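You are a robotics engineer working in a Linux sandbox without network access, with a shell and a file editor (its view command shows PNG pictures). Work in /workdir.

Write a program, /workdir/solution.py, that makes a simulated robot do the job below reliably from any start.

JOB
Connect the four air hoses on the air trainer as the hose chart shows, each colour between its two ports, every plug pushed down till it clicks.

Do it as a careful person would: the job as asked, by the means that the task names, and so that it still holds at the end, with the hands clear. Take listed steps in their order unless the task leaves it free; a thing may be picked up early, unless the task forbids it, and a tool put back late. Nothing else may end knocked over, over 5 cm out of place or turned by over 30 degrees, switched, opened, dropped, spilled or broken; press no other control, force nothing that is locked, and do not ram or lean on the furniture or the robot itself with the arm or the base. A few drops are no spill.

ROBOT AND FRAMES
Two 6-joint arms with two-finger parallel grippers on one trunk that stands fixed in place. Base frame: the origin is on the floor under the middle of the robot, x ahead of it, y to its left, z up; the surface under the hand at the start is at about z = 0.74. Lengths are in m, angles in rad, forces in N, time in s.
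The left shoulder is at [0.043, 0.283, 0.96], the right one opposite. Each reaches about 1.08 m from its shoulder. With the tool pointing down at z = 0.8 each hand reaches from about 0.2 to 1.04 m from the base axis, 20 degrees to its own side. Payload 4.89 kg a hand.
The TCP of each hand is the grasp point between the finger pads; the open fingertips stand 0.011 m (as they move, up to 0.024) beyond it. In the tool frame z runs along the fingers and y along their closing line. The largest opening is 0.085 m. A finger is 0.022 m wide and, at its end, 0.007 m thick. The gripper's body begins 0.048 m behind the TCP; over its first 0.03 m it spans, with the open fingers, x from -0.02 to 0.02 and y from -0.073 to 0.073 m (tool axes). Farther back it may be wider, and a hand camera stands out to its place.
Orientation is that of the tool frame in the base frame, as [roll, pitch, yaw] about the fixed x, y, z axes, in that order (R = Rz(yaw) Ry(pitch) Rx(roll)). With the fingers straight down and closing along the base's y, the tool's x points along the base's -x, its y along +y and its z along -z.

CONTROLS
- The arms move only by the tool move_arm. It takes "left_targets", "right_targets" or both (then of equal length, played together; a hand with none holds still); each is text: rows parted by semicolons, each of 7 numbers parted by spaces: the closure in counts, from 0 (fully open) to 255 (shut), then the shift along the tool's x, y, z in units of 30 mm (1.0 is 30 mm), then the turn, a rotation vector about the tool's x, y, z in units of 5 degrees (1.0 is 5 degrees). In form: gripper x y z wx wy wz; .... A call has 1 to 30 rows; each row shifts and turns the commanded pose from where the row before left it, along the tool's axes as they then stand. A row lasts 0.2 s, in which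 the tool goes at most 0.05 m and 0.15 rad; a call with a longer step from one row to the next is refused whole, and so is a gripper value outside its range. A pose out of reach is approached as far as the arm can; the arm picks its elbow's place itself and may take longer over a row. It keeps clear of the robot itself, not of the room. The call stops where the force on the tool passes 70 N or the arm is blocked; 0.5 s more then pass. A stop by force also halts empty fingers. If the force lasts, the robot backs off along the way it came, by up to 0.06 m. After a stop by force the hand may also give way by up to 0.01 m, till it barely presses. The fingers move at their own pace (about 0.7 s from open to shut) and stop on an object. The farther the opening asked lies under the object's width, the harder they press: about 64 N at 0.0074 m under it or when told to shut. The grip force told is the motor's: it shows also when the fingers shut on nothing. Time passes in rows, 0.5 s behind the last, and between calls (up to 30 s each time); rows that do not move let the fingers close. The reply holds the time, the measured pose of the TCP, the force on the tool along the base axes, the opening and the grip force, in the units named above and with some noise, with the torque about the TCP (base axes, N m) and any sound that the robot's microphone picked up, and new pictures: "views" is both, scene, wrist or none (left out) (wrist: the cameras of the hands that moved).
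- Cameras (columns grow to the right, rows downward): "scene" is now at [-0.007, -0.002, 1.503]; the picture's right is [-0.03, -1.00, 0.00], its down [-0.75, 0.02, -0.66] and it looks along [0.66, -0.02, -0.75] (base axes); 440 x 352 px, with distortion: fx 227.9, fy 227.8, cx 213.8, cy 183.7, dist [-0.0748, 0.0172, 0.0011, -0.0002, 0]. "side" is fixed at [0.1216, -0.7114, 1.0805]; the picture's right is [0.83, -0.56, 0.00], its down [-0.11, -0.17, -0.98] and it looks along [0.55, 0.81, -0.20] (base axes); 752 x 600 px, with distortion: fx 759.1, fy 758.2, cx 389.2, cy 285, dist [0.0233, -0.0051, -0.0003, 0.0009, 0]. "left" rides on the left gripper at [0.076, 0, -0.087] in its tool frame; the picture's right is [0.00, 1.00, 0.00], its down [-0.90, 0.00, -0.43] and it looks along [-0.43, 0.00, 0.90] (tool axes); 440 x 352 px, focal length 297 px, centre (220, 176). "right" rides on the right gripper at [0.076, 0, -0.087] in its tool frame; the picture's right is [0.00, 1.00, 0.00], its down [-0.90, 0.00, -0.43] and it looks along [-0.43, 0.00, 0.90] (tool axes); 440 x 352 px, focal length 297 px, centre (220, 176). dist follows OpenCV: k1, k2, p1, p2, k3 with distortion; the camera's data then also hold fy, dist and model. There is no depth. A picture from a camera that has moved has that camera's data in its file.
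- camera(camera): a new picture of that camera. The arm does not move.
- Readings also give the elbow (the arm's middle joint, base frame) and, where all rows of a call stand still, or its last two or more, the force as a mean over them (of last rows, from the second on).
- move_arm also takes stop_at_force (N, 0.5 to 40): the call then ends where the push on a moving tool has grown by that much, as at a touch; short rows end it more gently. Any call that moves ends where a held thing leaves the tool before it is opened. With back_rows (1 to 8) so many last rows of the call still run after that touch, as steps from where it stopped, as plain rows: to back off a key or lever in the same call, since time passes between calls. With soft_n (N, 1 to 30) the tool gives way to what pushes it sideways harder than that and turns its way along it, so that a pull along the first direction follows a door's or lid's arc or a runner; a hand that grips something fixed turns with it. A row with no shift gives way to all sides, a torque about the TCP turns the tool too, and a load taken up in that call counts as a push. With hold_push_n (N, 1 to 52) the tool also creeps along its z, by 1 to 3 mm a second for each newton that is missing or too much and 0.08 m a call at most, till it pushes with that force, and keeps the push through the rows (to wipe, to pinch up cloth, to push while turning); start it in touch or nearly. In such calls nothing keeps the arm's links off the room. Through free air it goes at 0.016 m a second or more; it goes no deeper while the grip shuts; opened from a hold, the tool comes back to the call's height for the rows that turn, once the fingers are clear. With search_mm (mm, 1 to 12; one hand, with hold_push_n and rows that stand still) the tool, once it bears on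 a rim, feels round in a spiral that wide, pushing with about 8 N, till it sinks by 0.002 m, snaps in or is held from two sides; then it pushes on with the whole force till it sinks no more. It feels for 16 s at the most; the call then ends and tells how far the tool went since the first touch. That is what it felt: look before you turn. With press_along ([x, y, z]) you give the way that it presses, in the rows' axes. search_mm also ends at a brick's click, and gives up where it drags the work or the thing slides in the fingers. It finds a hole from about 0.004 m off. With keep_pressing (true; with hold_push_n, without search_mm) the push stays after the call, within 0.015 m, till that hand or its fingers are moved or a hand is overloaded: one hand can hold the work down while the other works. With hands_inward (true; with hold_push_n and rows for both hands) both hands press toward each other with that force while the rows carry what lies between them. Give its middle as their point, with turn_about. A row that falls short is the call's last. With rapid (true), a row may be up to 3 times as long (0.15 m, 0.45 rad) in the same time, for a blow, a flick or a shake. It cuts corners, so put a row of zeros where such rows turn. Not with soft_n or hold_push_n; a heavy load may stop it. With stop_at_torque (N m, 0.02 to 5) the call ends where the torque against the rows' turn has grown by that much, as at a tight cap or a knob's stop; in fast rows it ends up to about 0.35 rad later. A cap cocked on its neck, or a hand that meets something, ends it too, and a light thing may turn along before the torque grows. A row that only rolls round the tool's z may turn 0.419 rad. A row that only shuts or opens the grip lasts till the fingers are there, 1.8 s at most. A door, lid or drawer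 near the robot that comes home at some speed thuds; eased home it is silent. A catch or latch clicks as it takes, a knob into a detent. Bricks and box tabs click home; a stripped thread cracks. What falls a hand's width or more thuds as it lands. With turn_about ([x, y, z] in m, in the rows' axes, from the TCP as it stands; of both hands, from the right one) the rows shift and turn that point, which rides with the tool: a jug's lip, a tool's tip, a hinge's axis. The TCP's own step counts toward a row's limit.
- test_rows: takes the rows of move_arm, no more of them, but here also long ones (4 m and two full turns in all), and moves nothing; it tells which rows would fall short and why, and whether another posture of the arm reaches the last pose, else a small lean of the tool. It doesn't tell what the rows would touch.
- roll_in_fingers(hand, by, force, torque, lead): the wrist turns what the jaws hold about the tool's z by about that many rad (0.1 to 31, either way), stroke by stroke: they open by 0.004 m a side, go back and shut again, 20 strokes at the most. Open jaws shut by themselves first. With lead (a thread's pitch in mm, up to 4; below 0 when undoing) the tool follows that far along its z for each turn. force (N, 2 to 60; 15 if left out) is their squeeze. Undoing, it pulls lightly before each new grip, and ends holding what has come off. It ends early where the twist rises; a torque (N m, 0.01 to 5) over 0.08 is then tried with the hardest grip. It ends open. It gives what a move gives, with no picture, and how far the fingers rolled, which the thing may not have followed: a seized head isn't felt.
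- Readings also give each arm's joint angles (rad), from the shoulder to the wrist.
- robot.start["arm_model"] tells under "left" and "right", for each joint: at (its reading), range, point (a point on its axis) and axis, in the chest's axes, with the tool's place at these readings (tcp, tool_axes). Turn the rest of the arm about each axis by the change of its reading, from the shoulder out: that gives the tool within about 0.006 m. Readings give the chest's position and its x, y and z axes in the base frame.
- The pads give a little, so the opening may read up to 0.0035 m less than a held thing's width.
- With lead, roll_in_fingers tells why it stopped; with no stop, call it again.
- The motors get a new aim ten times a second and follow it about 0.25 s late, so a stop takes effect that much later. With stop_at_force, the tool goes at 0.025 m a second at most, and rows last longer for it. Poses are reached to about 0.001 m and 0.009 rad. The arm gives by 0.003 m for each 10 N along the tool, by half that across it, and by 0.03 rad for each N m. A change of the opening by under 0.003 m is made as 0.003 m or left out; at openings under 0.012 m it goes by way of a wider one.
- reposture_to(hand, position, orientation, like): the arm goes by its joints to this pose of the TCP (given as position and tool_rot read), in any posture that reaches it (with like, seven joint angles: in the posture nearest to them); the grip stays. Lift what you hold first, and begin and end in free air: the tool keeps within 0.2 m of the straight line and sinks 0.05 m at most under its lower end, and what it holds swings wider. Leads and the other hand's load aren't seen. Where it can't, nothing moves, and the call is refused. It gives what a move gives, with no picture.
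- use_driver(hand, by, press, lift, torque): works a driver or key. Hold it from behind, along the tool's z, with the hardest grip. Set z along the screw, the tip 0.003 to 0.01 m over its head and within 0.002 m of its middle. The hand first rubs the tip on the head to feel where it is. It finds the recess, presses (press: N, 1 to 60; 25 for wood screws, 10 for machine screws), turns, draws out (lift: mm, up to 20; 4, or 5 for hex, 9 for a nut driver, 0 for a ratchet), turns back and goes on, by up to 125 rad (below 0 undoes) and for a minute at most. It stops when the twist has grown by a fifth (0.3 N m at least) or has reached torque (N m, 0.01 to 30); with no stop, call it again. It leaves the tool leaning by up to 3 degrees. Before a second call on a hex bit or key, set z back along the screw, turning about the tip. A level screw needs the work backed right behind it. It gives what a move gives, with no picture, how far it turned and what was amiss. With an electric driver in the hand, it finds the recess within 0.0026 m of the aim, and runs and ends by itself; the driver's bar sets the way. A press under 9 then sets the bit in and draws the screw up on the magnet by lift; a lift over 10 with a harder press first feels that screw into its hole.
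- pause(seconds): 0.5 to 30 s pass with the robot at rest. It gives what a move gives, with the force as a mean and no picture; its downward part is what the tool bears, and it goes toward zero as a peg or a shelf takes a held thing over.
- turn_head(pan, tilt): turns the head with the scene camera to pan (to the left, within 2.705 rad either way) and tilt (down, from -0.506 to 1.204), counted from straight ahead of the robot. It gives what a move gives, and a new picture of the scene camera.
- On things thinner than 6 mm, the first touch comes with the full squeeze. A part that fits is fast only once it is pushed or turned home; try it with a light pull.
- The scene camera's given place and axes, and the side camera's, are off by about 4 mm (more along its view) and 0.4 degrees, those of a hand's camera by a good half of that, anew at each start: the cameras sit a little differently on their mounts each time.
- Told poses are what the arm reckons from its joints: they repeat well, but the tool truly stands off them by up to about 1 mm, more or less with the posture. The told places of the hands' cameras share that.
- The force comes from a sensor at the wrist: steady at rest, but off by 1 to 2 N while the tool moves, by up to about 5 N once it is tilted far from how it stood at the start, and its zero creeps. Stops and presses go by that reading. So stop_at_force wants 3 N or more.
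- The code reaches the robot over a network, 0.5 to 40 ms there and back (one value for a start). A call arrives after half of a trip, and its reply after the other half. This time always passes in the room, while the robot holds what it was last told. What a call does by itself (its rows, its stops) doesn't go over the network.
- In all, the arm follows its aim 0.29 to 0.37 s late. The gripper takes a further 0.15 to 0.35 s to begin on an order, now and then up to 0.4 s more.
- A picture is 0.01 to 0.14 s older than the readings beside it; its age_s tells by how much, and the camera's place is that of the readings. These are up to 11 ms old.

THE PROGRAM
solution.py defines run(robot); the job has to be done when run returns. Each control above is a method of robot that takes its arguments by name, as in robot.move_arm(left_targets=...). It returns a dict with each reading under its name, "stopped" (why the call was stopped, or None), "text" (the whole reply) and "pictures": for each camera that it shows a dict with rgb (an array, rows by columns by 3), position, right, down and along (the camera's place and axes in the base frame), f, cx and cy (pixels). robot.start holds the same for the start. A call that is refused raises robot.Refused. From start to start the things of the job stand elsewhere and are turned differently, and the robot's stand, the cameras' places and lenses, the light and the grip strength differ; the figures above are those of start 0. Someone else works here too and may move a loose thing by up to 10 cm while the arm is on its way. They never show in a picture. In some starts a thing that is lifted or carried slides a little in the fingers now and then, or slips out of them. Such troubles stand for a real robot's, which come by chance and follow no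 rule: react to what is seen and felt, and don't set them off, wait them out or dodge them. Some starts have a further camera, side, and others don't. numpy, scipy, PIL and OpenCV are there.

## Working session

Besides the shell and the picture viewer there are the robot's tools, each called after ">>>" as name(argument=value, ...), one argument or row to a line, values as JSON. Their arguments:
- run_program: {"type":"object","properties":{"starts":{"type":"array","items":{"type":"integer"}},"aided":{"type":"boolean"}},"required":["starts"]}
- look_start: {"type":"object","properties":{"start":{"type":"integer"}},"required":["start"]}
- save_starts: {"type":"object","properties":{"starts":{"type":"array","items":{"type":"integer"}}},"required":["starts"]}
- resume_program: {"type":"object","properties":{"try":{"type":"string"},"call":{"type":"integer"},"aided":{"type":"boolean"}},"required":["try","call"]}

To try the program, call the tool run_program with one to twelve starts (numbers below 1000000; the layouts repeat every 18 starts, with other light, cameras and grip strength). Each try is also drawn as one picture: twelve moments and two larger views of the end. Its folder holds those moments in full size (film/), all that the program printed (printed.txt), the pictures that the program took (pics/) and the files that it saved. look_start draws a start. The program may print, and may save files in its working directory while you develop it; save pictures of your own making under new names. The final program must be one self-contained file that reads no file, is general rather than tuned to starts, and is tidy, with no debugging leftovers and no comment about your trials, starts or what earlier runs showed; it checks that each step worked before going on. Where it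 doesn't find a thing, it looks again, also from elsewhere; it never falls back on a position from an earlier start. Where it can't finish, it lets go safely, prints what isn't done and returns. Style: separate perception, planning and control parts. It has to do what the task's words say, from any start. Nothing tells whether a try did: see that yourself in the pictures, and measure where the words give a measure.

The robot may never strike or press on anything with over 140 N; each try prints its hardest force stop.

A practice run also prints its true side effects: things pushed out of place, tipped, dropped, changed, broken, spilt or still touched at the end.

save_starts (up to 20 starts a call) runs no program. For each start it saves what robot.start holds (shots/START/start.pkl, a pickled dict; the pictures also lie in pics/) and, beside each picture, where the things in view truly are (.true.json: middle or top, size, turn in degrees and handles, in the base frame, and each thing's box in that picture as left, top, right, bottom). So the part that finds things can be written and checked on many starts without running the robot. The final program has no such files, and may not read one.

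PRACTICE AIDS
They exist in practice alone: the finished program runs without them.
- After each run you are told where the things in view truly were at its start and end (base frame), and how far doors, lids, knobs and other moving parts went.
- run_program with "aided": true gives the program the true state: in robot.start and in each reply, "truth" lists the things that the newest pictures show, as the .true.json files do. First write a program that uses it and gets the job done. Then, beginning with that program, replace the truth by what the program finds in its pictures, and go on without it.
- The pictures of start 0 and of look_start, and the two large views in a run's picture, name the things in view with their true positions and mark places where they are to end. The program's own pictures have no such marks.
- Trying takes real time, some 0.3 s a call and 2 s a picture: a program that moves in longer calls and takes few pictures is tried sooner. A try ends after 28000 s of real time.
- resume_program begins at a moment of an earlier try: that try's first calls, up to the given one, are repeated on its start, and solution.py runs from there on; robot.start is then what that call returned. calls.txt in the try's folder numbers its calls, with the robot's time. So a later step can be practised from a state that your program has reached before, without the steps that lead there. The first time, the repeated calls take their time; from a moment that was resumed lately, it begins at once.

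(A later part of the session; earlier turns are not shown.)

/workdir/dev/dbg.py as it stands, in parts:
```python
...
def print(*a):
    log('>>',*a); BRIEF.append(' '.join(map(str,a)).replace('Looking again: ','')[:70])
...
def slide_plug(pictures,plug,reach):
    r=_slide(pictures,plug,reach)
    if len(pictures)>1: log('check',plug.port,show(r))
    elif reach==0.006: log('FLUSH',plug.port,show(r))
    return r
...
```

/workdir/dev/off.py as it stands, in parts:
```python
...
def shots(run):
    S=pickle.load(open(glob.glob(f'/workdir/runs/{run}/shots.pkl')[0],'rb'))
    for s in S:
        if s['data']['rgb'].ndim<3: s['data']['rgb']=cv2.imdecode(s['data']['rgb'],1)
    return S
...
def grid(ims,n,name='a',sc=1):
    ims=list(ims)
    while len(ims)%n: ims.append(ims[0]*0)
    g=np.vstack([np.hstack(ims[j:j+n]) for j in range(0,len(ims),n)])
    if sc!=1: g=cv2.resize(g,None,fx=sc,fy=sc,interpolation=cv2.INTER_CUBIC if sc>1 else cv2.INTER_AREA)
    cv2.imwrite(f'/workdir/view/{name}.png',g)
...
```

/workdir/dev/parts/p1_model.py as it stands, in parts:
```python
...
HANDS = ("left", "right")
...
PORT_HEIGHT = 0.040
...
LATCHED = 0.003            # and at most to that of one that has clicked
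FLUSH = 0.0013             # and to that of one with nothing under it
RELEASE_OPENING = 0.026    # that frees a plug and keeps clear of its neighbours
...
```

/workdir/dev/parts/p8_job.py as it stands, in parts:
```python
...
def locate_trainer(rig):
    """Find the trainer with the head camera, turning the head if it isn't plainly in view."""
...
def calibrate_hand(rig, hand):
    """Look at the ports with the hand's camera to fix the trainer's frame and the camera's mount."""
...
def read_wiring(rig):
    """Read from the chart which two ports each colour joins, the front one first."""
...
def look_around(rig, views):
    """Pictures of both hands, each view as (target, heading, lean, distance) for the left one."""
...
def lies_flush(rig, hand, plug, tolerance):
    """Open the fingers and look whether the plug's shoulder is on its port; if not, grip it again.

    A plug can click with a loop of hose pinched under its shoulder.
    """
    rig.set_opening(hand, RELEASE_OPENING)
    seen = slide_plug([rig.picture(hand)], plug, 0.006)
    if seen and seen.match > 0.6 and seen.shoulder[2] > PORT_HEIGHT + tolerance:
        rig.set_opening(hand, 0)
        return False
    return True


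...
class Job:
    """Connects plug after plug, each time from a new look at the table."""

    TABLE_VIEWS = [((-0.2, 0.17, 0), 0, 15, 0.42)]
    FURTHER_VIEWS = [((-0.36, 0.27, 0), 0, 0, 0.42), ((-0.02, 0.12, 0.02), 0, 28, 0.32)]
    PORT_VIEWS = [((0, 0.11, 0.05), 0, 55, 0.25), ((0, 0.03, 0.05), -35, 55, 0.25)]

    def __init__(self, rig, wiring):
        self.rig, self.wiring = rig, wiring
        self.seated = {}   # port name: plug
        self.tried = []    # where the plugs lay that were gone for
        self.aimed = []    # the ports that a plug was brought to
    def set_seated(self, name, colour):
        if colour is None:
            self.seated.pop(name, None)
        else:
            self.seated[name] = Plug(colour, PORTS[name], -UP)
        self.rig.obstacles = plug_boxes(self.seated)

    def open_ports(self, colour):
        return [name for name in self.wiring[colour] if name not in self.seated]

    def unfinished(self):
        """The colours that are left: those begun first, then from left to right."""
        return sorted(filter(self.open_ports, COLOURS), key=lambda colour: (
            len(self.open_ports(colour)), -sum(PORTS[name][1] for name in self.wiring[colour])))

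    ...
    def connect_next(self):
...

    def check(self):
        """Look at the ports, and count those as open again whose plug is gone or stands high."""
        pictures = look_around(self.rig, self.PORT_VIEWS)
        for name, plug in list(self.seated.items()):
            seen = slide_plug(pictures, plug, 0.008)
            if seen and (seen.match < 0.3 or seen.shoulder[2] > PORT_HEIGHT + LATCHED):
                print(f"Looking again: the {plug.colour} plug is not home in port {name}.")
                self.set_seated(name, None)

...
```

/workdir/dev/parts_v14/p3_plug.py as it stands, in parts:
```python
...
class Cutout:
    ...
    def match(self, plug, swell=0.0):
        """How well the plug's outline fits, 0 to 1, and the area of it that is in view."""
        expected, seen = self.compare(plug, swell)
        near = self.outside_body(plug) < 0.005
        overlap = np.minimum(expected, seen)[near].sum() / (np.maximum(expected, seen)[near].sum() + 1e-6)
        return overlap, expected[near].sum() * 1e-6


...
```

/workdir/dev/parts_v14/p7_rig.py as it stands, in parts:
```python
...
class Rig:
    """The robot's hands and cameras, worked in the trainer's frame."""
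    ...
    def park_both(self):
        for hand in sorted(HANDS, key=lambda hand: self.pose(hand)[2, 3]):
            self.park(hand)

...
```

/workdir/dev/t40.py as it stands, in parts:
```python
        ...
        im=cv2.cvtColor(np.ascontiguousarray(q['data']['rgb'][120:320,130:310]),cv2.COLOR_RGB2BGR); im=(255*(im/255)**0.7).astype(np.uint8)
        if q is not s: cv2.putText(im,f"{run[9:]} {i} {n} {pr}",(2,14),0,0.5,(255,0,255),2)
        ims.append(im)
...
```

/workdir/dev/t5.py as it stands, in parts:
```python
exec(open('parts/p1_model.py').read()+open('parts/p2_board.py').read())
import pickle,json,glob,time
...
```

>>> run_program(
  starts=[300,301,302,303,304,305,306,307,308,309],
)

```text
start 300: the program ran to its end; ended at 855 s after 407 calls; force stops 0; side effects: none; picture: runs/019_start300/film.png
truly, at the start (base frame, m): blue air hose middle [0.628, 0.087, 0.743]; blue hose plug middle [0.646, 0.239, 0.747], turned 62.0 degrees; blue hose plug middle [0.615, -0.066, 0.747], turned 111.0 degrees; yellow air hose middle [0.512, -0.074, 0.743]; yellow hose plug middle [0.459, 0.07, 0.747], turned 96.0 degrees; yellow hose plug middle [0.566, -0.218, 0.747], turned 123.0 degrees; red air hose middle [0.638, 0.006, 0.743]; red hose plug middle [0.626, 0.159, 0.747], turned 108.0 degrees; red hose plug middle [0.65, -0.147, 0.747], turned 81.0 degrees; green air hose middle [0.605, -0.079, 0.743]; green hose plug middle [0.564, 0.069, 0.747], turned -38.0 degrees; green hose plug middle [0.651, -0.225, 0.747], turned -101.0 degrees; teach pointer middle [0.602, 0.484, 0.797], turned -90.0 degrees; mast camera middle [0.672, 0.485, 0.779], turned 0.0 degrees; tool holder middle [0.638, 0.485, 0.754], turned -90.0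 degrees
truly, at the end (base frame, m): blue air hose middle [0.768, 0.184, 0.826]; blue hose plug middle [0.723, 0.185, 0.789], turned 77.0 degrees; blue hose plug middle [0.798, 0.115, 0.789], turned 60.0 degrees; yellow air hose middle [0.787, 0.06, 0.821]; yellow hose plug middle [0.798, 0.045, 0.789], turned 50.0 degrees; yellow hose plug middle [0.718, 0.02, 0.789], turned -71.0 degrees; red air hose middle [0.788, -0.001, 0.817]; red hose plug middle [0.798, -0.03, 0.789], turned -20.0 degrees; red hose plug middle [0.718, -0.025, 0.789], turned -71.0 degrees; green air hose middle [0.794, -0.088, 0.836]; green hose plug middle [0.798, -0.14, 0.789], turned 0.0 degrees; green hose plug middle [0.718, -0.07, 0.789], turned -94.0 degrees; teach pointer middle [0.602, 0.484, 0.797], turned -90.0 degrees; mast camera middle [0.672, 0.485, 0.779], turned 0.0 degrees; tool holder middle [0.638, 0.485, 0.754], turned -90.0 degrees; index pin middle [0.543, 0.66, 0.748], turned -90.0 degrees
SUPPLY|rrrIN|^|s|P|rOUT|rrs|^|^|s|A|the fingers have little room at the red plug.|rs|^|REAR|rrrs|^|^|s|B|FRONT|All four hoses are connected. real 1143

start 301: the program ran to its end; ended at 685 s after 265 calls; force stops 0; side effects: none; picture: runs/019_start301/film.png
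truly, at the start (base frame, m): blue air hose middle [0.516, -0.143, 0.743]; blue hose plug middle [0.527, 0.01, 0.747], turned 55.0 degrees; blue hose plug middle [0.509, -0.296, 0.747], turned 110.0 degrees; yellow air hose middle [0.556, -0.231, 0.743]; yellow hose plug middle [0.543, -0.078, 0.747], turned 45.0 degrees; yellow hose plug middle [0.579, -0.382, 0.747], turned 116.0 degrees; red air hose middle [0.592, -0.111, 0.743]; red hose plug middle [0.591, 0.043, 0.747], turned 100.0 degrees; red hose plug middle [0.592, -0.264, 0.747], turned 74.0 degrees; green air hose middle [0.468, -0.062, 0.743]; green hose plug middle [0.441, 0.09, 0.747], turned -24.0 degrees; green hose plug middle [0.494, -0.213, 0.747], turned -128.0 degrees; teach pointer middle [0.552, 0.385, 0.797], turned -90.0 degrees; mast camera middle [0.622, 0.385, 0.779], turned 0.0 degrees; tool holder middle [0.588, 0.385, 0.754], turned -90.0 degrees; hose chart middle [0.887, -0.1, 0.873], turned -90.0 degrees
truly, at the end (base frame, m): blue air hose middle [0.711, 0.082, 0.848]; blue hose plug middle [0.748, 0.015, 0.789], turned 1.0 degrees; blue hose plug middle [0.673, 0.085, 0.789], turned -97.0 degrees; yellow air hose middle [0.742, -0.049, 0.815]; yellow hose plug middle [0.748, -0.055, 0.789], turned 30.0 degrees; yellow hose plug middle [0.668, -0.08, 0.789], turned -97.0 degrees; red air hose middle [0.696, -0.092, 0.83]; red hose plug middle [0.748, -0.13, 0.789], turned -47.0 degrees; red hose plug middle [0.668, -0.125, 0.789], turned -97.0 degrees; green air hose middle [0.693, -0.178, 0.843]; green hose plug middle [0.748, -0.24, 0.789], turned 1.0 degrees; green hose plug middle [0.668, -0.17, 0.789], turned -96.0 degrees; teach pointer middle [0.552, 0.385,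 0.797], turned -90.0 degrees; index pin middle [0.493, 0.56, 0.748], turned -90.0 degrees; mast camera middle [0.622, 0.385, 0.779], turned 0.0 degrees; tool holder middle [0.588, 0.385, 0.754], turned -90.0 degrees
SUPPLY|IN|P|OUT|A|REAR|B|FRONT|All four hoses are connected. real 925

start 302: the program ran to its end; ended at 1155 s after 506 calls; force stops 0; side effects: none; picture: runs/019_start302/film.png
truly, at the start (base frame, m): blue air hose middle [0.596, 0.033, 0.743]; blue hose plug middle [0.598, 0.186, 0.747], turned -25.0 degrees; blue hose plug middle [0.594, -0.121, 0.747], turned -158.0 degrees; yellow air hose middle [0.477, 0.154, 0.743]; yellow hose plug middle [0.448, 0.305, 0.747], turned 86.0 degrees; yellow hose plug middle [0.507, 0.003, 0.747], turned 114.0 degrees; red air hose middle [0.616, 0.11, 0.743]; red hose plug middle [0.618, 0.264, 0.747], turned 95.0 degrees; red hose plug middle [0.615, -0.044, 0.747], turned 76.0 degrees; green air hose middle [0.544, 0.197, 0.743]; green hose plug middle [0.51, 0.347, 0.747], turned -21.0 degrees; green hose plug middle [0.578, 0.048, 0.747], turned -125.0 degrees; teach pointer middle [0.602, 0.584, 0.797], turned -90.0 degrees; mast camera middle [0.672, 0.585, 0.779], turned 0.0 degrees; tool holder middle [0.638, 0.585, 0.754], turned -90.0 degrees
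truly, at the end (base frame, m): blue air hose middle [0.737, 0.269, 0.847]; blue hose plug middle [0.798, 0.215, 0.789], turned 59.0 degrees; blue hose plug middle [0.723, 0.285, 0.789], turned -69.0 degrees; yellow air hose middle [0.788, 0.159, 0.819]; yellow hose plug middle [0.798, 0.145, 0.789], turned 58.0 degrees; yellow hose plug middle [0.718, 0.12, 0.789], turned -97.0 degrees; red air hose middle [0.757, 0.086, 0.827]; red hose plug middle [0.798, 0.07, 0.789], turned 99.0 degrees; red hose plug middle [0.718, 0.075, 0.789], turned 50.0 degrees; green air hose middle [0.794, 0.015, 0.836]; green hose plug middle [0.798, -0.04, 0.789], turned 0.0 degrees; green hose plug middle [0.718, 0.03, 0.789], turned -97.0 degrees; teach pointer middle [0.602, 0.584, 0.797], turned -90.0 degrees; mast camera middle [0.672, 0.585, 0.779], turned 0.0 degrees; tool holder middle [0.638, 0.585, 0.754], turned -90.0 degrees
rSUPPLY|IN|P|rrrrOUT|A|rrrrrrrrrrrrthe red plug did not go home in port REAR.|the fingers have little room at the red plug.|no way to carry the red plug to port REAR.|A|the fingers did not close cleanly on the red plug.|A|^|s|REAR|B|FRONT|All four hoses are connected. real 1513

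start 303: the program ran to its end; ended at 923 s after 386 calls; force stops 0; side effects: none; picture: runs/019_start303/film.png
truly, at the start (base frame, m): blue air hose middle [0.618, -0.019, 0.743]; blue hose plug middle [0.626, 0.134, 0.747], turned -28.0 degrees; blue hose plug middle [0.609, -0.173, 0.747], turned -161.0 degrees; yellow air hose middle [0.553, 0.06, 0.743]; yellow hose plug middle [0.551, 0.214, 0.747], turned 76.0 degrees; yellow hose plug middle [0.555, -0.093, 0.747], turned 103.0 degrees; red air hose middle [0.668, 0.071, 0.743]; red hose plug middle [0.654, 0.224, 0.747], turned 105.0 degrees; red hose plug middle [0.682, -0.082, 0.747], turned 79.0 degrees; green air hose middle [0.617, 0.169, 0.743]; green hose plug middle [0.627, 0.322, 0.747], turned -37.0 degrees; green hose plug middle [0.607, 0.016, 0.747], turned -142.0 degrees; teach pointer middle [0.652, 0.534, 0.797], turned -90.0 degrees; mast camera middle [0.722, 0.535, 0.779], turned 0.0 degrees; tool holder middle [0.688, 0.535, 0.754], turned -90.0 degrees; arm leaflet middle [0.977, 0.65, 0.873], turned -90.0 degrees
truly, at the end (base frame, m): blue air hose middle [0.809, 0.232, 0.849]; blue hose plug middle [0.848, 0.165, 0.789], turned 40.0 degrees; blue hose plug middle [0.773, 0.235, 0.789], turned -97.0 degrees; yellow air hose middle [0.841, 0.104, 0.814]; yellow hose plug middle [0.848, 0.095, 0.789], turned 10.0 degrees; yellow hose plug middle [0.768, 0.07, 0.789], turned -97.0 degrees; red air hose middle [0.825, 0.062, 0.826]; red hose plug middle [0.848, 0.02, 0.789], turned 1.0 degrees; red hose plug middle [0.768, 0.025, 0.789], turned -70.0 degrees; green air hose middle [0.836, -0.03, 0.832]; green hose plug middle [0.848, -0.09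, 0.789], turned -89.0 degrees; green hose plug middle [0.768, -0.02, 0.789], turned -11.0 degrees; teach pointer middle [0.652, 0.534, 0.797], turned -90.0 degrees; mast camera middle [0.722, 0.535, 0.779], turned 0.0 degrees; tool holder middle [0.688, 0.535, 0.754], turned -90.0 degrees
SUPPLY|the fingers have little room at the blue plug.|IN|P|OUT|A|REAR|B|rthe plug slipped out of the fingers.|rs|^|^|s|B|the plug slipped out of the fingers.|FRONT|All four hoses are connected. real 1231

start 304: the program ran to its end; ended at 653 s after 269 calls; force stops 0; side effects: none; picture: runs/019_start304/film.png
truly, at the start (base frame, m): blue air hose middle [0.582, 0.019, 0.743]; blue hose plug middle [0.586, 0.171, 0.747], turned -35.0 degrees; blue hose plug middle [0.594, -0.133, 0.747], turned 162.0 degrees; yellow air hose middle [0.49, -0.063, 0.743]; yellow hose plug middle [0.475, 0.09, 0.747], turned 81.0 degrees; yellow hose plug middle [0.504, -0.216, 0.747], turned 108.0 degrees; red air hose middle [0.658, -0.052, 0.747]; red hose plug middle [0.708, 0.091, 0.758], turned 66.0 degrees; red hose plug middle [0.635, -0.203, 0.747], turned 97.0 degrees; green air hose middle [0.594, 0.028, 0.745]; green hose plug middle [0.644, 0.173, 0.747], turned 48.0 degrees; green hose plug middle [0.544, -0.118, 0.747], turned -138.0 degrees; teach pointer middle [0.602, 0.434, 0.797], turned -90.0 degrees; mast camera middle [0.672, 0.435, 0.779], turned 0.0 degrees; tool holder middle [0.638, 0.435, 0.754], turned -90.0 degrees
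truly, at the end (base frame, m): blue air hose middle [0.752, 0.13, 0.845]; blue hose plug middle [0.798, 0.065, 0.789], turned 1.0 degrees; blue hose plug middle [0.723, 0.135, 0.789], turned -97.0 degrees; yellow air hose middle [0.791, 0.003, 0.816]; yellow hose plug middle [0.798, -0.005, 0.789], turned 36.0 degrees; yellow hose plug middle [0.718, -0.03, 0.789], turned -97.0 degrees; red air hose middle [0.79, -0.053, 0.817]; red hose plug middle [0.798, -0.08, 0.789], turned 11.0 degrees; red hose plug middle [0.718, -0.075, 0.789], turned -97.0 degrees; green air hose middle [0.795, -0.136, 0.832]; green hose plug middle [0.798, -0.19, 0.789], turned 1.0 degrees; green hose plug middle [0.718, -0.12, 0.789], turned -96.0 degrees; teach pointer middle [0.602, 0.434, 0.797], turned -90.0 degrees; index pin middle [0.543, 0.61, 0.748], turned -90.0 degrees; mast camera middle [0.672, 0.435, 0.779], turned 0.0 degrees; tool holder middle [0.638, 0.435, 0.754], turned -90.0 degrees
SUPPLY|rIN|P|OUT|A|REAR|B|FRONT|All four hoses are connected. real 913

start 305: the program ran to its end; ended at 905 s after 402 calls; force stops 0; side effects: none; picture: runs/019_start305/film.png
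truly, at the start (base frame, m): blue air hose middle [0.543, -0.1, 0.743]; blue hose plug middle [0.557, 0.053, 0.747], turned -30.0 degrees; blue hose plug middle [0.529, -0.253, 0.747], turned -163.0 degrees; yellow air hose middle [0.464, -0.085, 0.743]; yellow hose plug middle [0.455, 0.068, 0.747], turned 79.0 degrees; yellow hose plug middle [0.474, -0.238, 0.747], turned 106.0 degrees; red air hose middle [0.578, 0.003, 0.743]; red hose plug middle [0.561, 0.155, 0.747], turned 102.0 degrees; red hose plug middle [0.594, -0.15, 0.747], turned 83.0 degrees; green air hose middle [0.519, 0.094, 0.743]; green hose plug middle [0.51, 0.247, 0.747], turned -31.0 degrees; green hose plug middle [0.527, -0.06, 0.747], turned -135.0 degrees; teach pointer middle [0.552, 0.484, 0.797], turned -90.0 degrees; mast camera middle [0.622, 0.485, 0.779], turned 0.0 degrees; hose chart middle [0.887, 0.0, 0.873], turned -90.0 degrees
truly, at the end (base frame, m): blue air hose middle [0.697, 0.178, 0.843]; blue hose plug middle [0.748, 0.114, 0.789], turned 17.0 degrees; blue hose plug middle [0.673, 0.185, 0.789], turned -93.0 degrees; yellow air hose middle [0.74, 0.054, 0.819]; yellow hose plug middle [0.748, 0.045, 0.789], turned 31.0 degrees; yellow hose plug middle [0.668, 0.02, 0.789], turned -69.0 degrees; red air hose middle [0.719, 0.007, 0.838]; red hose plug middle [0.748, -0.03, 0.789], turned -19.0 degrees; red hose plug middle [0.668, -0.025, 0.789], turned -97.0 degrees; green air hose middle [0.699, -0.075, 0.846]; green hose plug middle [0.748, -0.14, 0.789], turned 0.0 degrees; green hose plug middle [0.668, -0.07, 0.789], turned -97.0 degrees; teach pointer middle [0.552, 0.484, 0.797], turned -90.0 degrees; mast camera middle [0.622, 0.485, 0.779],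 turned 0.0 degrees; tool holder middle [0.588, 0.485, 0.754], turned -90.0 degrees; index pin middle [0.493, 0.66, 0.748], turned -90.0 degrees
SUPPLY|the fingers have little room at the blue plug.|rrrrIN|rP|rrrrOUT|A|rrs|the red plug did not go home in port REAR.|rs|^|REAR|B|FRONT|All four hoses are connected. real 1223

start 306: the program ran to its end; ended at 853 s after 377 calls; force stops 0; side effects: none; picture: runs/019_start306/film.png
truly, at the start (base frame, m): blue air hose middle [0.619, 0.115, 0.743]; blue hose plug middle [0.628, 0.268, 0.747], turned -28.0 degrees; blue hose plug middle [0.61, -0.038, 0.747], turned -161.0 degrees; yellow air hose middle [0.525, 0.074, 0.743]; yellow hose plug middle [0.522, 0.228, 0.747], turned 76.0 degrees; yellow hose plug middle [0.527, -0.08, 0.747], turned 103.0 degrees; red air hose middle [0.633, 0.027, 0.743]; red hose plug middle [0.636, 0.181, 0.747], turned 95.0 degrees; red hose plug middle [0.631, -0.126, 0.747], turned 76.0 degrees; green air hose middle [0.599, -0.048, 0.743]; green hose plug middle [0.558, 0.1, 0.747], turned -18.0 degrees; green hose plug middle [0.639, -0.196, 0.747], turned -123.0 degrees; teach pointer middle [0.602, 0.484, 0.797], turned -90.0 degrees; mast camera middle [0.672, 0.485, 0.779], turned 0.0 degrees; tool holder middle [0.638, 0.485, 0.754], turned -90.0 degrees; hose chart middle [0.937, 0.0, 0.873], turned -90.0 degrees
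truly, at the end (base frame, m): blue air hose middle [0.792, 0.143, 0.809]; blue hose plug middle [0.723, 0.184, 0.789], turned 75.0 degrees; blue hose plug middle [0.798, 0.115, 0.789], turned 120.0 degrees; yellow air hose middle [0.792, 0.053, 0.819]; yellow hose plug middle [0.798, 0.045, 0.789], turned 34.0 degrees; yellow hose plug middle [0.718, 0.02, 0.789], turned -98.0 degrees; red air hose middle [0.76, -0.001, 0.822]; red hose plug middle [0.718, -0.025, 0.789], turned 75.0 degrees; red hose plug middle [0.798, -0.03, 0.789], turned 64.0 degrees; green air hose middle [0.74, -0.078, 0.839]; green hose plug middle [0.798, -0.14, 0.789], turned 1.0 degrees; green hose plug middle [0.718, -0.07, 0.789], turned -98.0 degrees; teach pointer middle [0.602, 0.484, 0.797], turned -90.0 degrees; mast camera middle [0.672, 0.485, 0.779], turned 0.0 degrees; tool holder middle [0.638, 0.485, 0.754], turned -90.0 degrees; index pin middle [0.543, 0.66, 0.748], turned -90.0 degrees
SUPPLY|IN|P|the fingers have little room at the yellow plug.|OUT|A|the fingers have little room at the red plug.|rrrrrrrrrrrrthe red plug did not go home in port REAR.|REAR|B|FRONT|All four hoses are connected. real 1146

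start 307: the program ran to its end; ended at 817 s after 360 calls; force stops 0; side effects: none; picture: runs/019_start307/film.png
truly, at the start (base frame, m): blue air hose middle [0.607, 0.054, 0.743]; blue hose plug middle [0.581, 0.205, 0.747], turned -15.0 degrees; blue hose plug middle [0.634, -0.097, 0.747], turned -147.0 degrees; yellow air hose middle [0.487, 0.026, 0.743]; yellow hose plug middle [0.434, 0.17, 0.747], turned 95.0 degrees; yellow hose plug middle [0.539, -0.118, 0.747], turned 123.0 degrees; red air hose middle [0.643, 0.123, 0.743]; red hose plug middle [0.647, 0.277, 0.747], turned 94.0 degrees; red hose plug middle [0.639, -0.03, 0.747], turned 75.0 degrees; green air hose middle [0.554, 0.153, 0.743]; green hose plug middle [0.572, 0.305, 0.747], turned -41.0 degrees; green hose plug middle [0.535, 0.001, 0.747], turned -145.0 degrees; teach pointer middle [0.602, 0.584, 0.797], turned -90.0 degrees; mast camera middle [0.672, 0.585, 0.779], turned 0.0 degrees; tool holder middle [0.638, 0.585, 0.754], turned -90.0 degrees
truly, at the end (base frame, m): blue air hose middle [0.747, 0.276, 0.843]; blue hose plug middle [0.798, 0.215, 0.789], turned 1.0 degrees; blue hose plug middle [0.723, 0.285, 0.789], turned -97.0 degrees; yellow air hose middle [0.798, 0.131, 0.818]; yellow hose plug middle [0.798, 0.145, 0.789], turned -27.0 degrees; yellow hose plug middle [0.719, 0.12, 0.789], turned -98.0 degrees; red air hose middle [0.782, 0.107, 0.824]; red hose plug middle [0.798, 0.07, 0.789], turned 9.0 degrees; red hose plug middle [0.718, 0.075, 0.789], turned -97.0 degrees; green air hose middle [0.768, 0.026, 0.85]; green hose plug middle [0.798, -0.04, 0.789], turned 1.0 degrees; green hose plug middle [0.718, 0.03,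 0.789], turned -96.0 degrees; teach pointer middle [0.602, 0.584, 0.797], turned -90.0 degrees; mast camera middle [0.672, 0.585, 0.779], turned 0.0 degrees; tool holder middle [0.638, 0.585, 0.754], turned -90.0 degrees
SUPPLY|IN|P|rrrrrrrrrrrrthe yellow plug did not go home in port OUT.|OUT|A|REAR|B|FRONT|All four hoses are connected. real 1156

start 308: the program ran to its end; ended at 699 s after 297 calls; force stops 0; side effects: none; picture: runs/019_start308/film.png
truly, at the start (base frame, m): blue air hose middle [0.574, -0.08, 0.743]; blue hose plug middle [0.592, 0.072, 0.747], turned -22.0 degrees; blue hose plug middle [0.556, -0.233, 0.747], turned -171.0 degrees; yellow air hose middle [0.526, -0.119, 0.743]; yellow hose plug middle [0.56, 0.031, 0.747], turned 66.0 degrees; yellow hose plug middle [0.503, -0.271, 0.747], turned 91.0 degrees; red air hose middle [0.637, -0.021, 0.743]; red hose plug middle [0.633, 0.132, 0.747], turned 101.0 degrees; red hose plug middle [0.641, -0.175, 0.747], turned 75.0 degrees; green air hose middle [0.529, 0.017, 0.743]; green hose plug middle [0.567, 0.166, 0.747], turned 59.0 degrees; green hose plug middle [0.491, -0.132, 0.747], turned 87.0 degrees; teach pointer middle [0.602, 0.484, 0.797], turned -90.0 degrees; mast camera middle [0.672, 0.485, 0.779], turned 0.0 degrees; tool holder middle [0.638, 0.485, 0.754], turned -90.0 degrees; hose chart middle [0.937, 0.0, 0.873], turned -90.0 degrees
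truly, at the end (base frame, m): blue air hose middle [0.752, 0.18, 0.845]; blue hose plug middle [0.798, 0.115, 0.789], turned 2.0 degrees; blue hose plug middle [0.723, 0.185, 0.789], turned -91.0 degrees; yellow air hose middle [0.766, 0.071, 0.814]; yellow hose plug middle [0.798, 0.045, 0.789], turned -8.0 degrees; yellow hose plug middle [0.718, 0.02, 0.789], turned -88.0 degrees; red air hose middle [0.749, 0.009, 0.827]; red hose plug middle [0.798, -0.03, 0.789], turned -47.0 degrees; red hose plug middle [0.718, -0.025, 0.789], turned -107.0 degrees; green air hose middle [0.789, -0.079, 0.838]; green hose plug middle [0.798, -0.14, 0.789], turned 1.0 degrees; green hose plug middle [0.718, -0.07, 0.789], turned -97.0 degrees; teach pointer middle [0.602, 0.484, 0.797], turned -90.0 degrees; mast camera middle [0.672, 0.485, 0.779], turned 0.0 degrees; tool holder middle [0.638, 0.485, 0.754], turned -90.0 degrees; index pin middle [0.543, 0.66, 0.748], turned -90.0 degrees
SUPPLY|IN|P|the plug slipped out of the fingers.|rrOUT|A|REAR|B|FRONT|All four hoses are connected. real 952

start 309: the program ran to its end; ended at 665 s after 265 calls; force stops 0; side effects: none; picture: runs/019_start309/film.png
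truly, at the start (base frame, m): blue air hose middle [0.621, -0.059, 0.743]; blue hose plug middle [0.624, 0.095, 0.747], turned -26.0 degrees; blue hose plug middle [0.618, -0.212, 0.747], turned -159.0 degrees; yellow air hose middle [0.495, 0.007, 0.743]; yellow hose plug middle [0.515, 0.159, 0.747], turned 67.0 degrees; yellow hose plug middle [0.474, -0.145, 0.747], turned 95.0 degrees; red air hose middle [0.635, 0.001, 0.743]; red hose plug middle [0.637, 0.154, 0.747], turned 95.0 degrees; red hose plug middle [0.633, -0.153, 0.747], turned 76.0 degrees; green air hose middle [0.532, -0.069, 0.743]; green hose plug middle [0.535, 0.084, 0.747], turned -35.0 degrees; green hose plug middle [0.528, -0.223, 0.747], turned -139.0 degrees; teach pointer middle [0.602, 0.484, 0.797], turned -90.0 degrees; mast camera middle [0.672, 0.485, 0.779], turned 0.0 degrees; tool holder middle [0.638, 0.485, 0.754], turned -90.0 degrees
truly, at the end (base frame, m): blue air hose middle [0.764, 0.181, 0.849]; blue hose plug middle [0.798, 0.115, 0.789], turned 0.0 degrees; blue hose plug middle [0.723, 0.184, 0.789], turned -97.0 degrees; yellow air hose middle [0.791, 0.051, 0.814]; yellow hose plug middle [0.798, 0.045, 0.789], turned 29.0 degrees; yellow hose plug middle [0.718, 0.02, 0.789], turned -97.0 degrees; red air hose middle [0.764, 0.014, 0.827]; red hose plug middle [0.798, -0.03, 0.789], turned -17.0 degrees; red hose plug middle [0.718, -0.025, 0.789], turned -97.0 degrees; green air hose middle [0.743, -0.077, 0.842]; green hose plug middle [0.798, -0.14, 0.789], turned 1.0 degrees; green hose plug middle [0.718, -0.07, 0.789], turned -96.0 degrees; teach pointer middle [0.602, 0.484, 0.797], turned -90.0 degrees; mast camera middle [0.672, 0.485, 0.779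], turned 0.0 degrees; tool holder middle [0.638, 0.485, 0.754], turned -90.0 degrees; index pin middle [0.543, 0.66, 0.748], turned -90.0 degrees
SUPPLY|IN|P|OUT|A|REAR|B|FRONT|All four hoses are connected. real 944
```

```bash
cd /workdir/runs; grep -h FLUSH 019_*/log.txt | sed 's/.*FLUSH //' | python3 -c "
import sys,re,collections
d=collections.defaultdict(list)
for l in sys.stdin:
    m=re.match(r'(\w+) <\w+ S\[(.*?)\].* m([\d.]+)',l)
    if not m: print(l); continue
    d[m[1]].append(f'{float(m[2].split()[2])-40:.1f}/{m[3][2:]}')
for k,v in d.items(): print(k,*v)
"; grep -h -B3 -A12 "rs\|stuck" 019_start305/log.txt | grep -v plan_errand | cut -c1-150 | head -70
```

```text
SUPPLY 0.0/59 0.0/74 0.0/80 0.2/85 0.2/54 0.0/85 0.2/51 0.0/54 0.2/75 0.2/59
IN 0.0/72 0.0/70 0.0/73 -0.3/71 0.0/65 0.0/76 0.0/59 0.0/72 0.0/69 0.0/69
P 0.0/63 0.0/70 0.0/63 0.0/60 0.0/58 0.0/76 0.0/56 0.0/80 0.0/72 0.0/70
OUT 0.0/49 0.0/74 0.0/71 0.0/64 0.0/52 0.0/63 0.0/52 -0.3/63 0.0/68 0.0/63
A 0.0/82 0.0/89 0.0/92 0.0/86 0.0/85 0.0/86 0.0/89 0.0/88 0.0/62 0.0/92 0.0/68 0.0/90
REAR 0.0/77 0.0/86 -0.3/86 0.0/88 0.0/81 0.0/83 0.0/85 0.0/89 0.0/86 0.0/83
B 0.0/60 0.0/74 0.0/74 0.2/80 0.0/76 0.0/73 0.0/71 0.0/65 0.0/76 0.0/59 0.0/76
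FRONT 0.0/60 -0.3/71 0.0/68 0.0/61 0.0/67 0.0/69 0.0/59 0.0/66 0.0/73 0.0/70
 146.9 #20 choose -> (<blue S[-222.9  210.1    7.7] a[-0.88 -0.47 -0.  ] m0.91>, left)
 157.0 #22 >> Looking again: the fingers have little room at the blue plug.
 164.2 #24 choose -> (<blue S[-223.   210.     7.6] a[-0.88 -0.47 -0.01] m0.90>, left)
 185.3 #28 fit_held -> <blue S[ 5.7  0.  34.2] a[0.67 0.   0.75] m0.83>
 185.3 #28 take left <blue S[-224.1  209.     8. ] a[-0.88 -0.46 -0.09] m0.92> <grip out[-0.09 -0.02  1.  ] lean42 d6.0 o23 c8.8> -> <blue S[ 5.7  0. 
 204.2 #29 fit_held -> <blue S[ 6.4 -0.  34.9] a[0.67 0.   0.75] m0.59>
 207.3 #29       z [32.4 98.9 83.8] F [0.3 0.2 1.6] M [-0.2   0.16 -0.01]
 209.0 #29       z [32.6 99.  81.5] F [-1.2  1.5  9.6] M [-0.01  0.1  -0.02]
 210.5 #29       z [32.3 98.8 81.4] F [-0.7  2.4 18.9] M [0.11 0.06 0.  ]
 212.0 #29       z [32.5 98.9 81.6] F [0.9 0.6 3.3] M [-0.12  0.13 -0.02]
 212.0 #29 press -> rim
--
 607.9 #62       z [ 33.  -50.3  67.3] F [-2.3  1.7 47.6] M [ 0.41  -0.041  0.04 ]
 609.4 #62       z [ 33.2 -50.4  66.8] F [-0.7  4.5 51.4] M [0.55  0.019 0.02 ]
 611.5 #62       z [ 33.7 -50.3  66.7] F [0.6 0.5 2.4] M [-0.12  0.11 -0.01]
 611.5 #62 press -> stuck
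 616.3 #62 stem_is_in -> False
 621.0 #62 stem_is_in -> False
 624.9 #62 pull_out left -> None
 645.3 #62 >> Looking again: the red plug did not go home in port REAR.
 651.5 #64 choose -> (<red S[-164.8 -116.     7.4] a[-0.58 -0.82  0.  ] m0.87>, right)
 672.0 #68 fit_held -> <red S[ 5.9  0.  34.9] a[0.67 0.   0.74] m0.84>
 672.0 #68 take right <red S[-165.8 -118.     8. ] a[-0.58 -0.82 -0.01] m0.92> <grip out[-0.04  0.01  1.  ] lean42 d6.0 o27 c0.0> -> <red S[ 5.9  0.  
 687.6 #69 fit_held -> <red S[ 6.3  0.  35.3] a[0.67 0.   0.74] m0.51>
 691.0 #69 dip
--
 714.2 #70       z [ 34.2 -45.5  70.2] F [-3.6 -3.4 45. ] M [0.61  0.189 0.26 ]
 715.7 #70       z [ 34.3 -45.4  68.7] F [-4.4 -4.  48.4] M [0.6   0.209 0.23 ]
 717.8 #70       z [ 34.6 -45.1  69. ] F [3.4 3.5 0.9] M [0.28 0.2  0.3 ]
 717.8 #70 press -> stuck
 722.5 #70 stem_is_in -> True
 727.4 #70 take_higher -> None
 728.7 #70       z [ 33.7 -47.6  72.2] F [ 2.3  1.2 -0.4] M [-0.01  0.2   0.15]
 730.2 #70       z [ 33.6 -47.7  72.1] F [0.9 1.2 7. ] M [0.07 0.22 0.16]
 731.7 #70       z [ 33.5 -47.9  72. ] F [-0.7  0.9 15. ] M [0.16 0.28 0.21]
 733.2 #70       z [ 33.4 -48.5  71.8] F [-0.1 -1.3 24.9] M [0.26 0.21 0.21]
 734.8 #70       z [ 33.5 -48.6  71.5] F [-4.4 -4.  34.8] M [0.39 0.21 0.25]
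 736.3 #70    NOTE heard: snap
 736.3 #70       z [ 33.4 -48.4  68.9] F [-3.7 -3.8 39.5] M [0.68  0.109 0.21 ]
 738.2 #70       z [ 33.6 -48.1  69.4] F [2.7 1.3 1.3] M [0.12 0.18 0.2 ]
 738.2 #70 press -> click
 739.7 #71 FLUSH REAR <red S[ 40.2 -30.1  40. ] a[-0. -0. -1.] m0.83>
```

```bash
cd /workdir/runs; for s in 302 306 307; do echo == $s; grep -v "      z\|check\|press -> rim" 019_start$s/log.txt | grep -B7 "did not go home" | cut -c1-210; done; grep -h OFFSET 019_start300/log.txt 019_start305/log.txt
```

```text
== 302
 477.6 #53 plan_errand [<red S[-40. -25.  40.] a[-0. -0. -1.] m0.00> to A land[180. 185.]] -> [left 1.0 <grip out[-1.  0.  0.] lean42 d6.0 o27 c0.0>]
 477.6 #53 choose -> (<red S[-222.7   17.1    7.1] a[-0.94 -0.35 -0.  ] m0.88>, left)
 489.2 #55 plan_errand [<red S[-223.6   18.1    8. ] a[-0.93 -0.36 -0.04] m0.94> to REAR land[]] -> [left 3.3 <grip out[-0.04  0.    1.  ] lean35 d4.5 o27 c2.5>]
 499.7 #57 fit_held -> <red S[ 3.4  0.  36.4] a[ 0.58 -0.    0.82] m0.79>
 499.7 #57 take left <red S[-223.6   18.1    8. ] a[-0.93 -0.36 -0.04] m0.94> <grip out[-0.04  0.    1.  ] lean35 d4.5 o27 c2.5> -> <red S[ 3.4  0.  36.4] a[ 0.58 -0.    0.82] m0.79>
 519.0 #58 fit_held -> <red S[ 3.7  0.  36.8] a[ 0.58 -0.    0.82] m0.77>
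 522.5 #58 dip
 621.6 #59 >> Looking again: the red plug did not go home in port REAR.
== 306
 463.3 #61 plan_errand [<red S[-40. -25.  40.] a[-0. -0. -1.] m0.00> to A land[175. 180.]] -> [right 1.1 <grip out[-1.  0.  0.] lean42 d6.0 o27 c0.0>]
 463.3 #61 choose -> (<red S[-198.5   27.     8.6] a[-0.99 -0.03 -0.13] m0.88>, right)
 474.5 #63 plan_errand [<red S[-199.    26.4    7.7] a[-0.96 -0.04 -0.27] m0.93> to REAR land[]] -> [right 7.8 <grip out[-0.27 -0.01  0.96] lean42 d4.5 o27 c6.7>]
 484.9 #65 fit_held -> <red S[ 6.1  0.  36.7] a[ 0.67 -0.    0.74] m0.92>
 484.9 #65 take right <red S[-199.    26.4    7.7] a[-0.96 -0.04 -0.27] m0.93> <grip out[-0.27 -0.01  0.96] lean42 d4.5 o27 c6.7> -> <red S[ 6.1  0.  36.7] a[ 0.67 -0.    0.74] m0.92>
 502.9 #66 fit_held -> <red S[ 6.1  0.  36.7] a[ 0.67 -0.    0.74] m0.75>
 506.4 #66 dip
 623.8 #67 >> Looking again: the red plug did not go home in port REAR.
== 307
 282.2 #36 plan_errand [<yellow S[-40.  20.  40.] a[-0. -0. -1.] m0.00> to P land[170. 175.]] -> [left 1.0 <grip out[-1.  0.  0.] lean42 d6.0 o27 c0.0>]
 282.2 #36 choose -> (<yellow S[-226.1   88.4    7.1] a[-0.98 -0.21  0.  ] m0.87>, left)
 292.9 #38 plan_errand [<yellow S[-227.9   88.6    7.5] a[-0.97 -0.22 -0.03] m0.92> to OUT land[]] -> [left 6.1 <grip out[-0.08  0.21  0.98] lean50 d3.0 o27 c4.6>]
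 303.4 #40 fit_held -> <yellow S[ 7.1  0.  35.5] a[ 0.77 -0.    0.64] m0.88>
 303.4 #40 take left <yellow S[-227.9   88.6    7.5] a[-0.97 -0.22 -0.03] m0.92> <grip out[-0.08  0.21  0.98] lean50 d3.0 o27 c4.6> -> <yellow S[ 7.1  0.  35.5] a[ 0.77 -0.    0.64] m0.88>
 324.2 #41 fit_held -> <yellow S[ 9.2  0.  37.2] a[ 0.77 -0.    0.64] m0.69>
 327.5 #41 dip
 440.4 #42 >> Looking again: the yellow plug did not go home in port OUT.
 126.4 #18 OFFSET left SUPPLY 80 1.0 -0.4 0.3
 214.1 #26 OFFSET left IN 60 3.1 0.1 -0.3
 310.5 #34 OFFSET right P 80 -1.1 -0.1 4.5
 388.9 #43 OFFSET right OUT 80 2.6 -0.5 -0.2
 518.8 #51 OFFSET right A 80 0.3 -0.1 4.4
 632.3 #64 OFFSET right REAR 70 -0.5 -0.4 0.6
 767.9 #72 OFFSET right B 80 -1.9 -0.6 2.4
 834.3 #81 OFFSET right FRONT 60 0.9 -0.4 -0.2
 137.7 #18 OFFSET right SUPPLY 80 1.5 -0.0 -0.0
 253.0 #30 OFFSET left IN 60 2.3 0.7 -1.0
 340.8 #38 OFFSET right P 80 4.3 -0.4 0.3
 439.9 #46 OFFSET left OUT 90 0.4 0.9 0.7
 519.1 #54 OFFSET right A 80 0.2 -0.3 0.8
 739.7 #71 OFFSET right REAR 70 0.3 -0.1 -0.6
 815.9 #79 OFFSET right B 80 0.1 -0.2 0.7
 883.7 #88 OFFSET right FRONT 60 0.8 1.3 0.4
```

```bash
cd /workdir/dev; cat > t42.py <<'EOF'
from off import *
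ims=[]
for a in sys.argv[1:]:
    run,idx=a.split(':'); S=shots(run)
    for i in map(int,idx.split(',')):
        im=cv2.cvtColor(np.ascontiguousarray(S[i]['data']['rgb'][120:320,130:310]),cv2.COLOR_RGB2BGR); im=(255*(im/255)**0.7).astype(np.uint8)
        im=cv2.resize(im,None,fx=1.4,fy=1.4,interpolation=cv2.INTER_CUBIC)
        cv2.putText(im,f"{run[9:]} {i}",(2,14),0,0.5,(255,0,255),2); ims.append(im)
grid(ims,6)
EOF
python3 t42.py 019_start302:56,57,58 019_start306:64,65,66 019_start307:39,40,41 019_start305:59,60,61; sed -n '/#59       z/p' ../runs/019_start302/log.txt | awk '$8>15 || $9>15' | cut -c1-100 | head -14
```

```text
 524.8 #59       z [ 33.2 -45.6  86.2] F [-0.3 -0.6 -0.5] M [ 0.13 -0.03 -0.04]
 526.4 #59       z [ 33.8 -45.7  84.5] F [-2.5  1.1 11.3] M [ 0.42 -0.01  0.04]
 527.8 #59       z [ 33.4 -45.9  84.3] F [-1.5  1.4 20.2] M [ 0.54 -0.12  0.03]
 529.2 #59       z [ 33.9 -45.5  84.6] F [-0.   0.6  2.6] M [ 0.22 -0.01 -0.01]
 532.5 #59       z [ 33.6 -44.8  85.7] F [-0.2 -0.5 -0.1] M [ 0.06  0.01 -0.03]
 534.1 #59       z [ 33.7 -44.7  84.5] F [-2.   1.2  9.4] M [ 0.26 -0.02 -0.01]
 535.6 #59       z [ 33.4 -44.7  84.5] F [-3.4  1.4 18.9] M [0.57 0.02 0.05]
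 537.0 #59       z [ 34.  -44.   84.9] F [-0.3 -0.4  0.5] M [ 0.13 -0.01 -0.01]
 540.3 #59       z [ 32.8 -48.2  86.2] F [-0.2  0.  -0.2] M [ 0.05  0.03 -0.02]
 541.9 #59       z [ 32.8 -48.6  84.5] F [-2.3  1.7  9.6] M [0.26 0.01 0.  ]
 543.4 #59       z [ 32.6 -48.8  84.4] F [-3.5  1.7 19.2] M [ 0.37 -0.01  0.04]
 544.8 #59       z [ 32.8 -48.7  84.7] F [-0.1  0.6  1. ] M [ 0.03 -0.04 -0.06]
 548.3 #59       z [ 34.1 -41.9  86.3] F [-0.3 -0.3 -0.5] M [ 0.09 -0.04 -0.03]
 549.9 #59       z [ 34.5 -42.4  84.6] F [-4.1  0.2 10. ] M [0.35 0.08 0.06]
```

View /workdir/view/a.png

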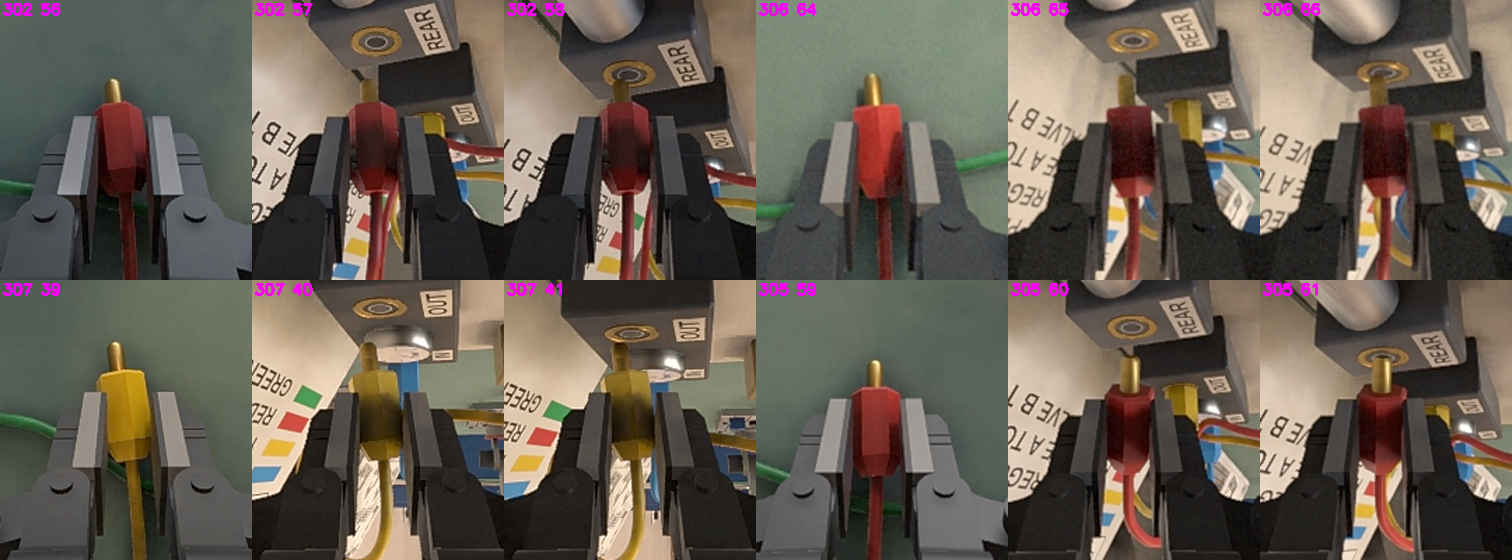

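```bash
cd /workdir/dev; python3 - <<'EOF'
p='parts/p8_job.py'; s=open(p).read()
s=s.replace("seen.match > 0.6 and seen.shoulder","seen.match > 0.45 and seen.shoulder")
old=s[s.index("    def check(self):"):]
new='''    def all_home(self):
        """Look at the ports, and count those as open again whose plug is gone or stands high."""
        pictures = look_around(self.rig, self.PORT_VIEWS)
        for name, plug in list(self.seated.items()):
            seen = slide_plug(pictures, plug, 0.008)
            if seen and (seen.match < 0.3 or seen.shoulder[2] > PORT_HEIGHT + LATCHED):
                print(f"Looking again: the {plug.colour} plug is not home in port {name}.")
                self.set_seated(name, None)
        return not self.unfinished()

    def work(self):
        """Go on till all is connected or the attempts are used up; gives what is left undone."""
        for _ in range(self.ATTEMPTS):
            try:
                if self.unfinished():
                    self.connect_next()
                if not self.unfinished() and self.all_home():
                    break
            except (Setback, self.rig.robot.Refused) as setback:
                print(f"Looking again: {setback}.")
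        return [f"the {colour} plug is not in port {name}"
                for colour in COLOURS for name in self.open_ports(colour)]


def run(robot):
    rig = Rig(robot)
    try:
        rig.park_both()
        locate_trainer(rig)
        for hand in HANDS:
            calibrate_hand(rig, hand)
        undone = Job(rig, read_wiring(rig)).work()
    except (Setback, robot.Refused) as trouble:
        undone = [f"no hose is connected ({trouble})"]
    print(f"Not done: {'; '.join(undone)}." if undone else "All four hoses are connected.")
    rig.park_both()
'''
s=s.replace(old,new)
s=s.replace('''    TABLE_VIEWS = [''','''    ATTEMPTS = 40
    TABLE_VIEWS = [''')
open(p,'w').write(s)
p='parts/p1_model.py'; s=open(p).read()
s=s.replace("FLUSH = 0.0013 ","FLUSH = 0.0009 ")
open(p,'w').write(s)
EOF
cat parts/p*.py > /tmp/s.py; awk 'length>110{print FILENAME": "FNR": "$0}' parts/p*.py; echo; awk 'length>100' /tmp/s.py | wc -l; python3 -m pyflakes /tmp/s.py 2>&1 | head -3; python3 - <<'EOF'
import ast,re,collections
src=open('/tmp/s.py').read(); t=ast.parse(src)
names=[]
for n in ast.walk(t):
    if isinstance(n,(ast.FunctionDef,ast.ClassDef)): names.append(n.name)
    if isinstance(n,ast.Name) and isinstance(n.ctx,ast.Store): names.append(n.id)
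    if isinstance(n,ast.Attribute) and isinstance(n.ctx,ast.Store): names.append(n.attr)
    if isinstance(n,ast.alias): names.append(n.asname or n.name)
print([n for n in set(names) if len(re.findall(r'\b'+n+r'\b',src))<2])
print([n.name for n in ast.walk(t) if isinstance(n,(ast.FunctionDef,ast.ClassDef)) and not ast.get_docstring(n) and n.end_lineno-n.lineno>6])
EOF
```

```text
parts/p3_plug.py: 55:         self.shares = np.dstack([colour_share(matte, colour, strict.get(colour, False)) for colour in COLOURS])
parts/p3_plug.py: 104:         normals = unit(np.roll(outline, -1, axis=0) - outline)[:, ::-1].astype(np.float32) * np.float32([1, -1])
parts/p3_plug.py: 198:         return sum((np.subtract(*cutout.compare(plug)) ** 2).sum() for cutout in cutouts) + 8 * abs(plug.slant)
parts/p3_plug.py: 227:             agreement = np.min([np.where(other.sees(points[None]), other.sample(other_image, points[None]), 0.6)[0]
parts/p3_plug.py: 229:             middle = points[np.argmax(agreement - 2 * np.abs(points[:, 2] - support_height(points) - PLUG_HALF_FLATS))]
parts/p7_rig.py: 94:             if not self.arms[hand].feasible([goal], wide, self.obstacles, TRAVEL_GAP, self.spheres(OTHER[hand]))[0]:
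parts/p8_job.py: 24:             if rig.travel(hand, [view_pose(target, np.radians(heading * side), np.radians(lean + more), distance)
parts/p8_job.py: 39:         if rig.travel(hand, [view_pose(CHART_FOOT + DIAGRAM_MIDDLE * CHART_SLOPE, 0, np.radians(lean), distance)
parts/p8_job.py: 45:                 return {colour: sorted(ports, key=lambda name: PORTS[name][0]) for colour, ports in wiring.items()}
parts/p8_job.py: 235:     return [(PORTS[name] - [0.01, 0.01, 0], PORTS[name] + [0.01, 0.01, BODY_LENGTH + 0.006]) for name in ports]
parts/p8_job.py: 349:                 headings = free_headings(table, rig.arms, held.colour, front, RESTING_HEADING, RESTING_DISTANCE,

63
python3.13: No module named pyflakes
['cKDTree', 'HOSE_LENGTH', 'run', '__post_init__']
['run', '__init__', '__init__', '__init__', '__init__', '__init__', '__init__', 'park', 'errand', 'connect_next']
```

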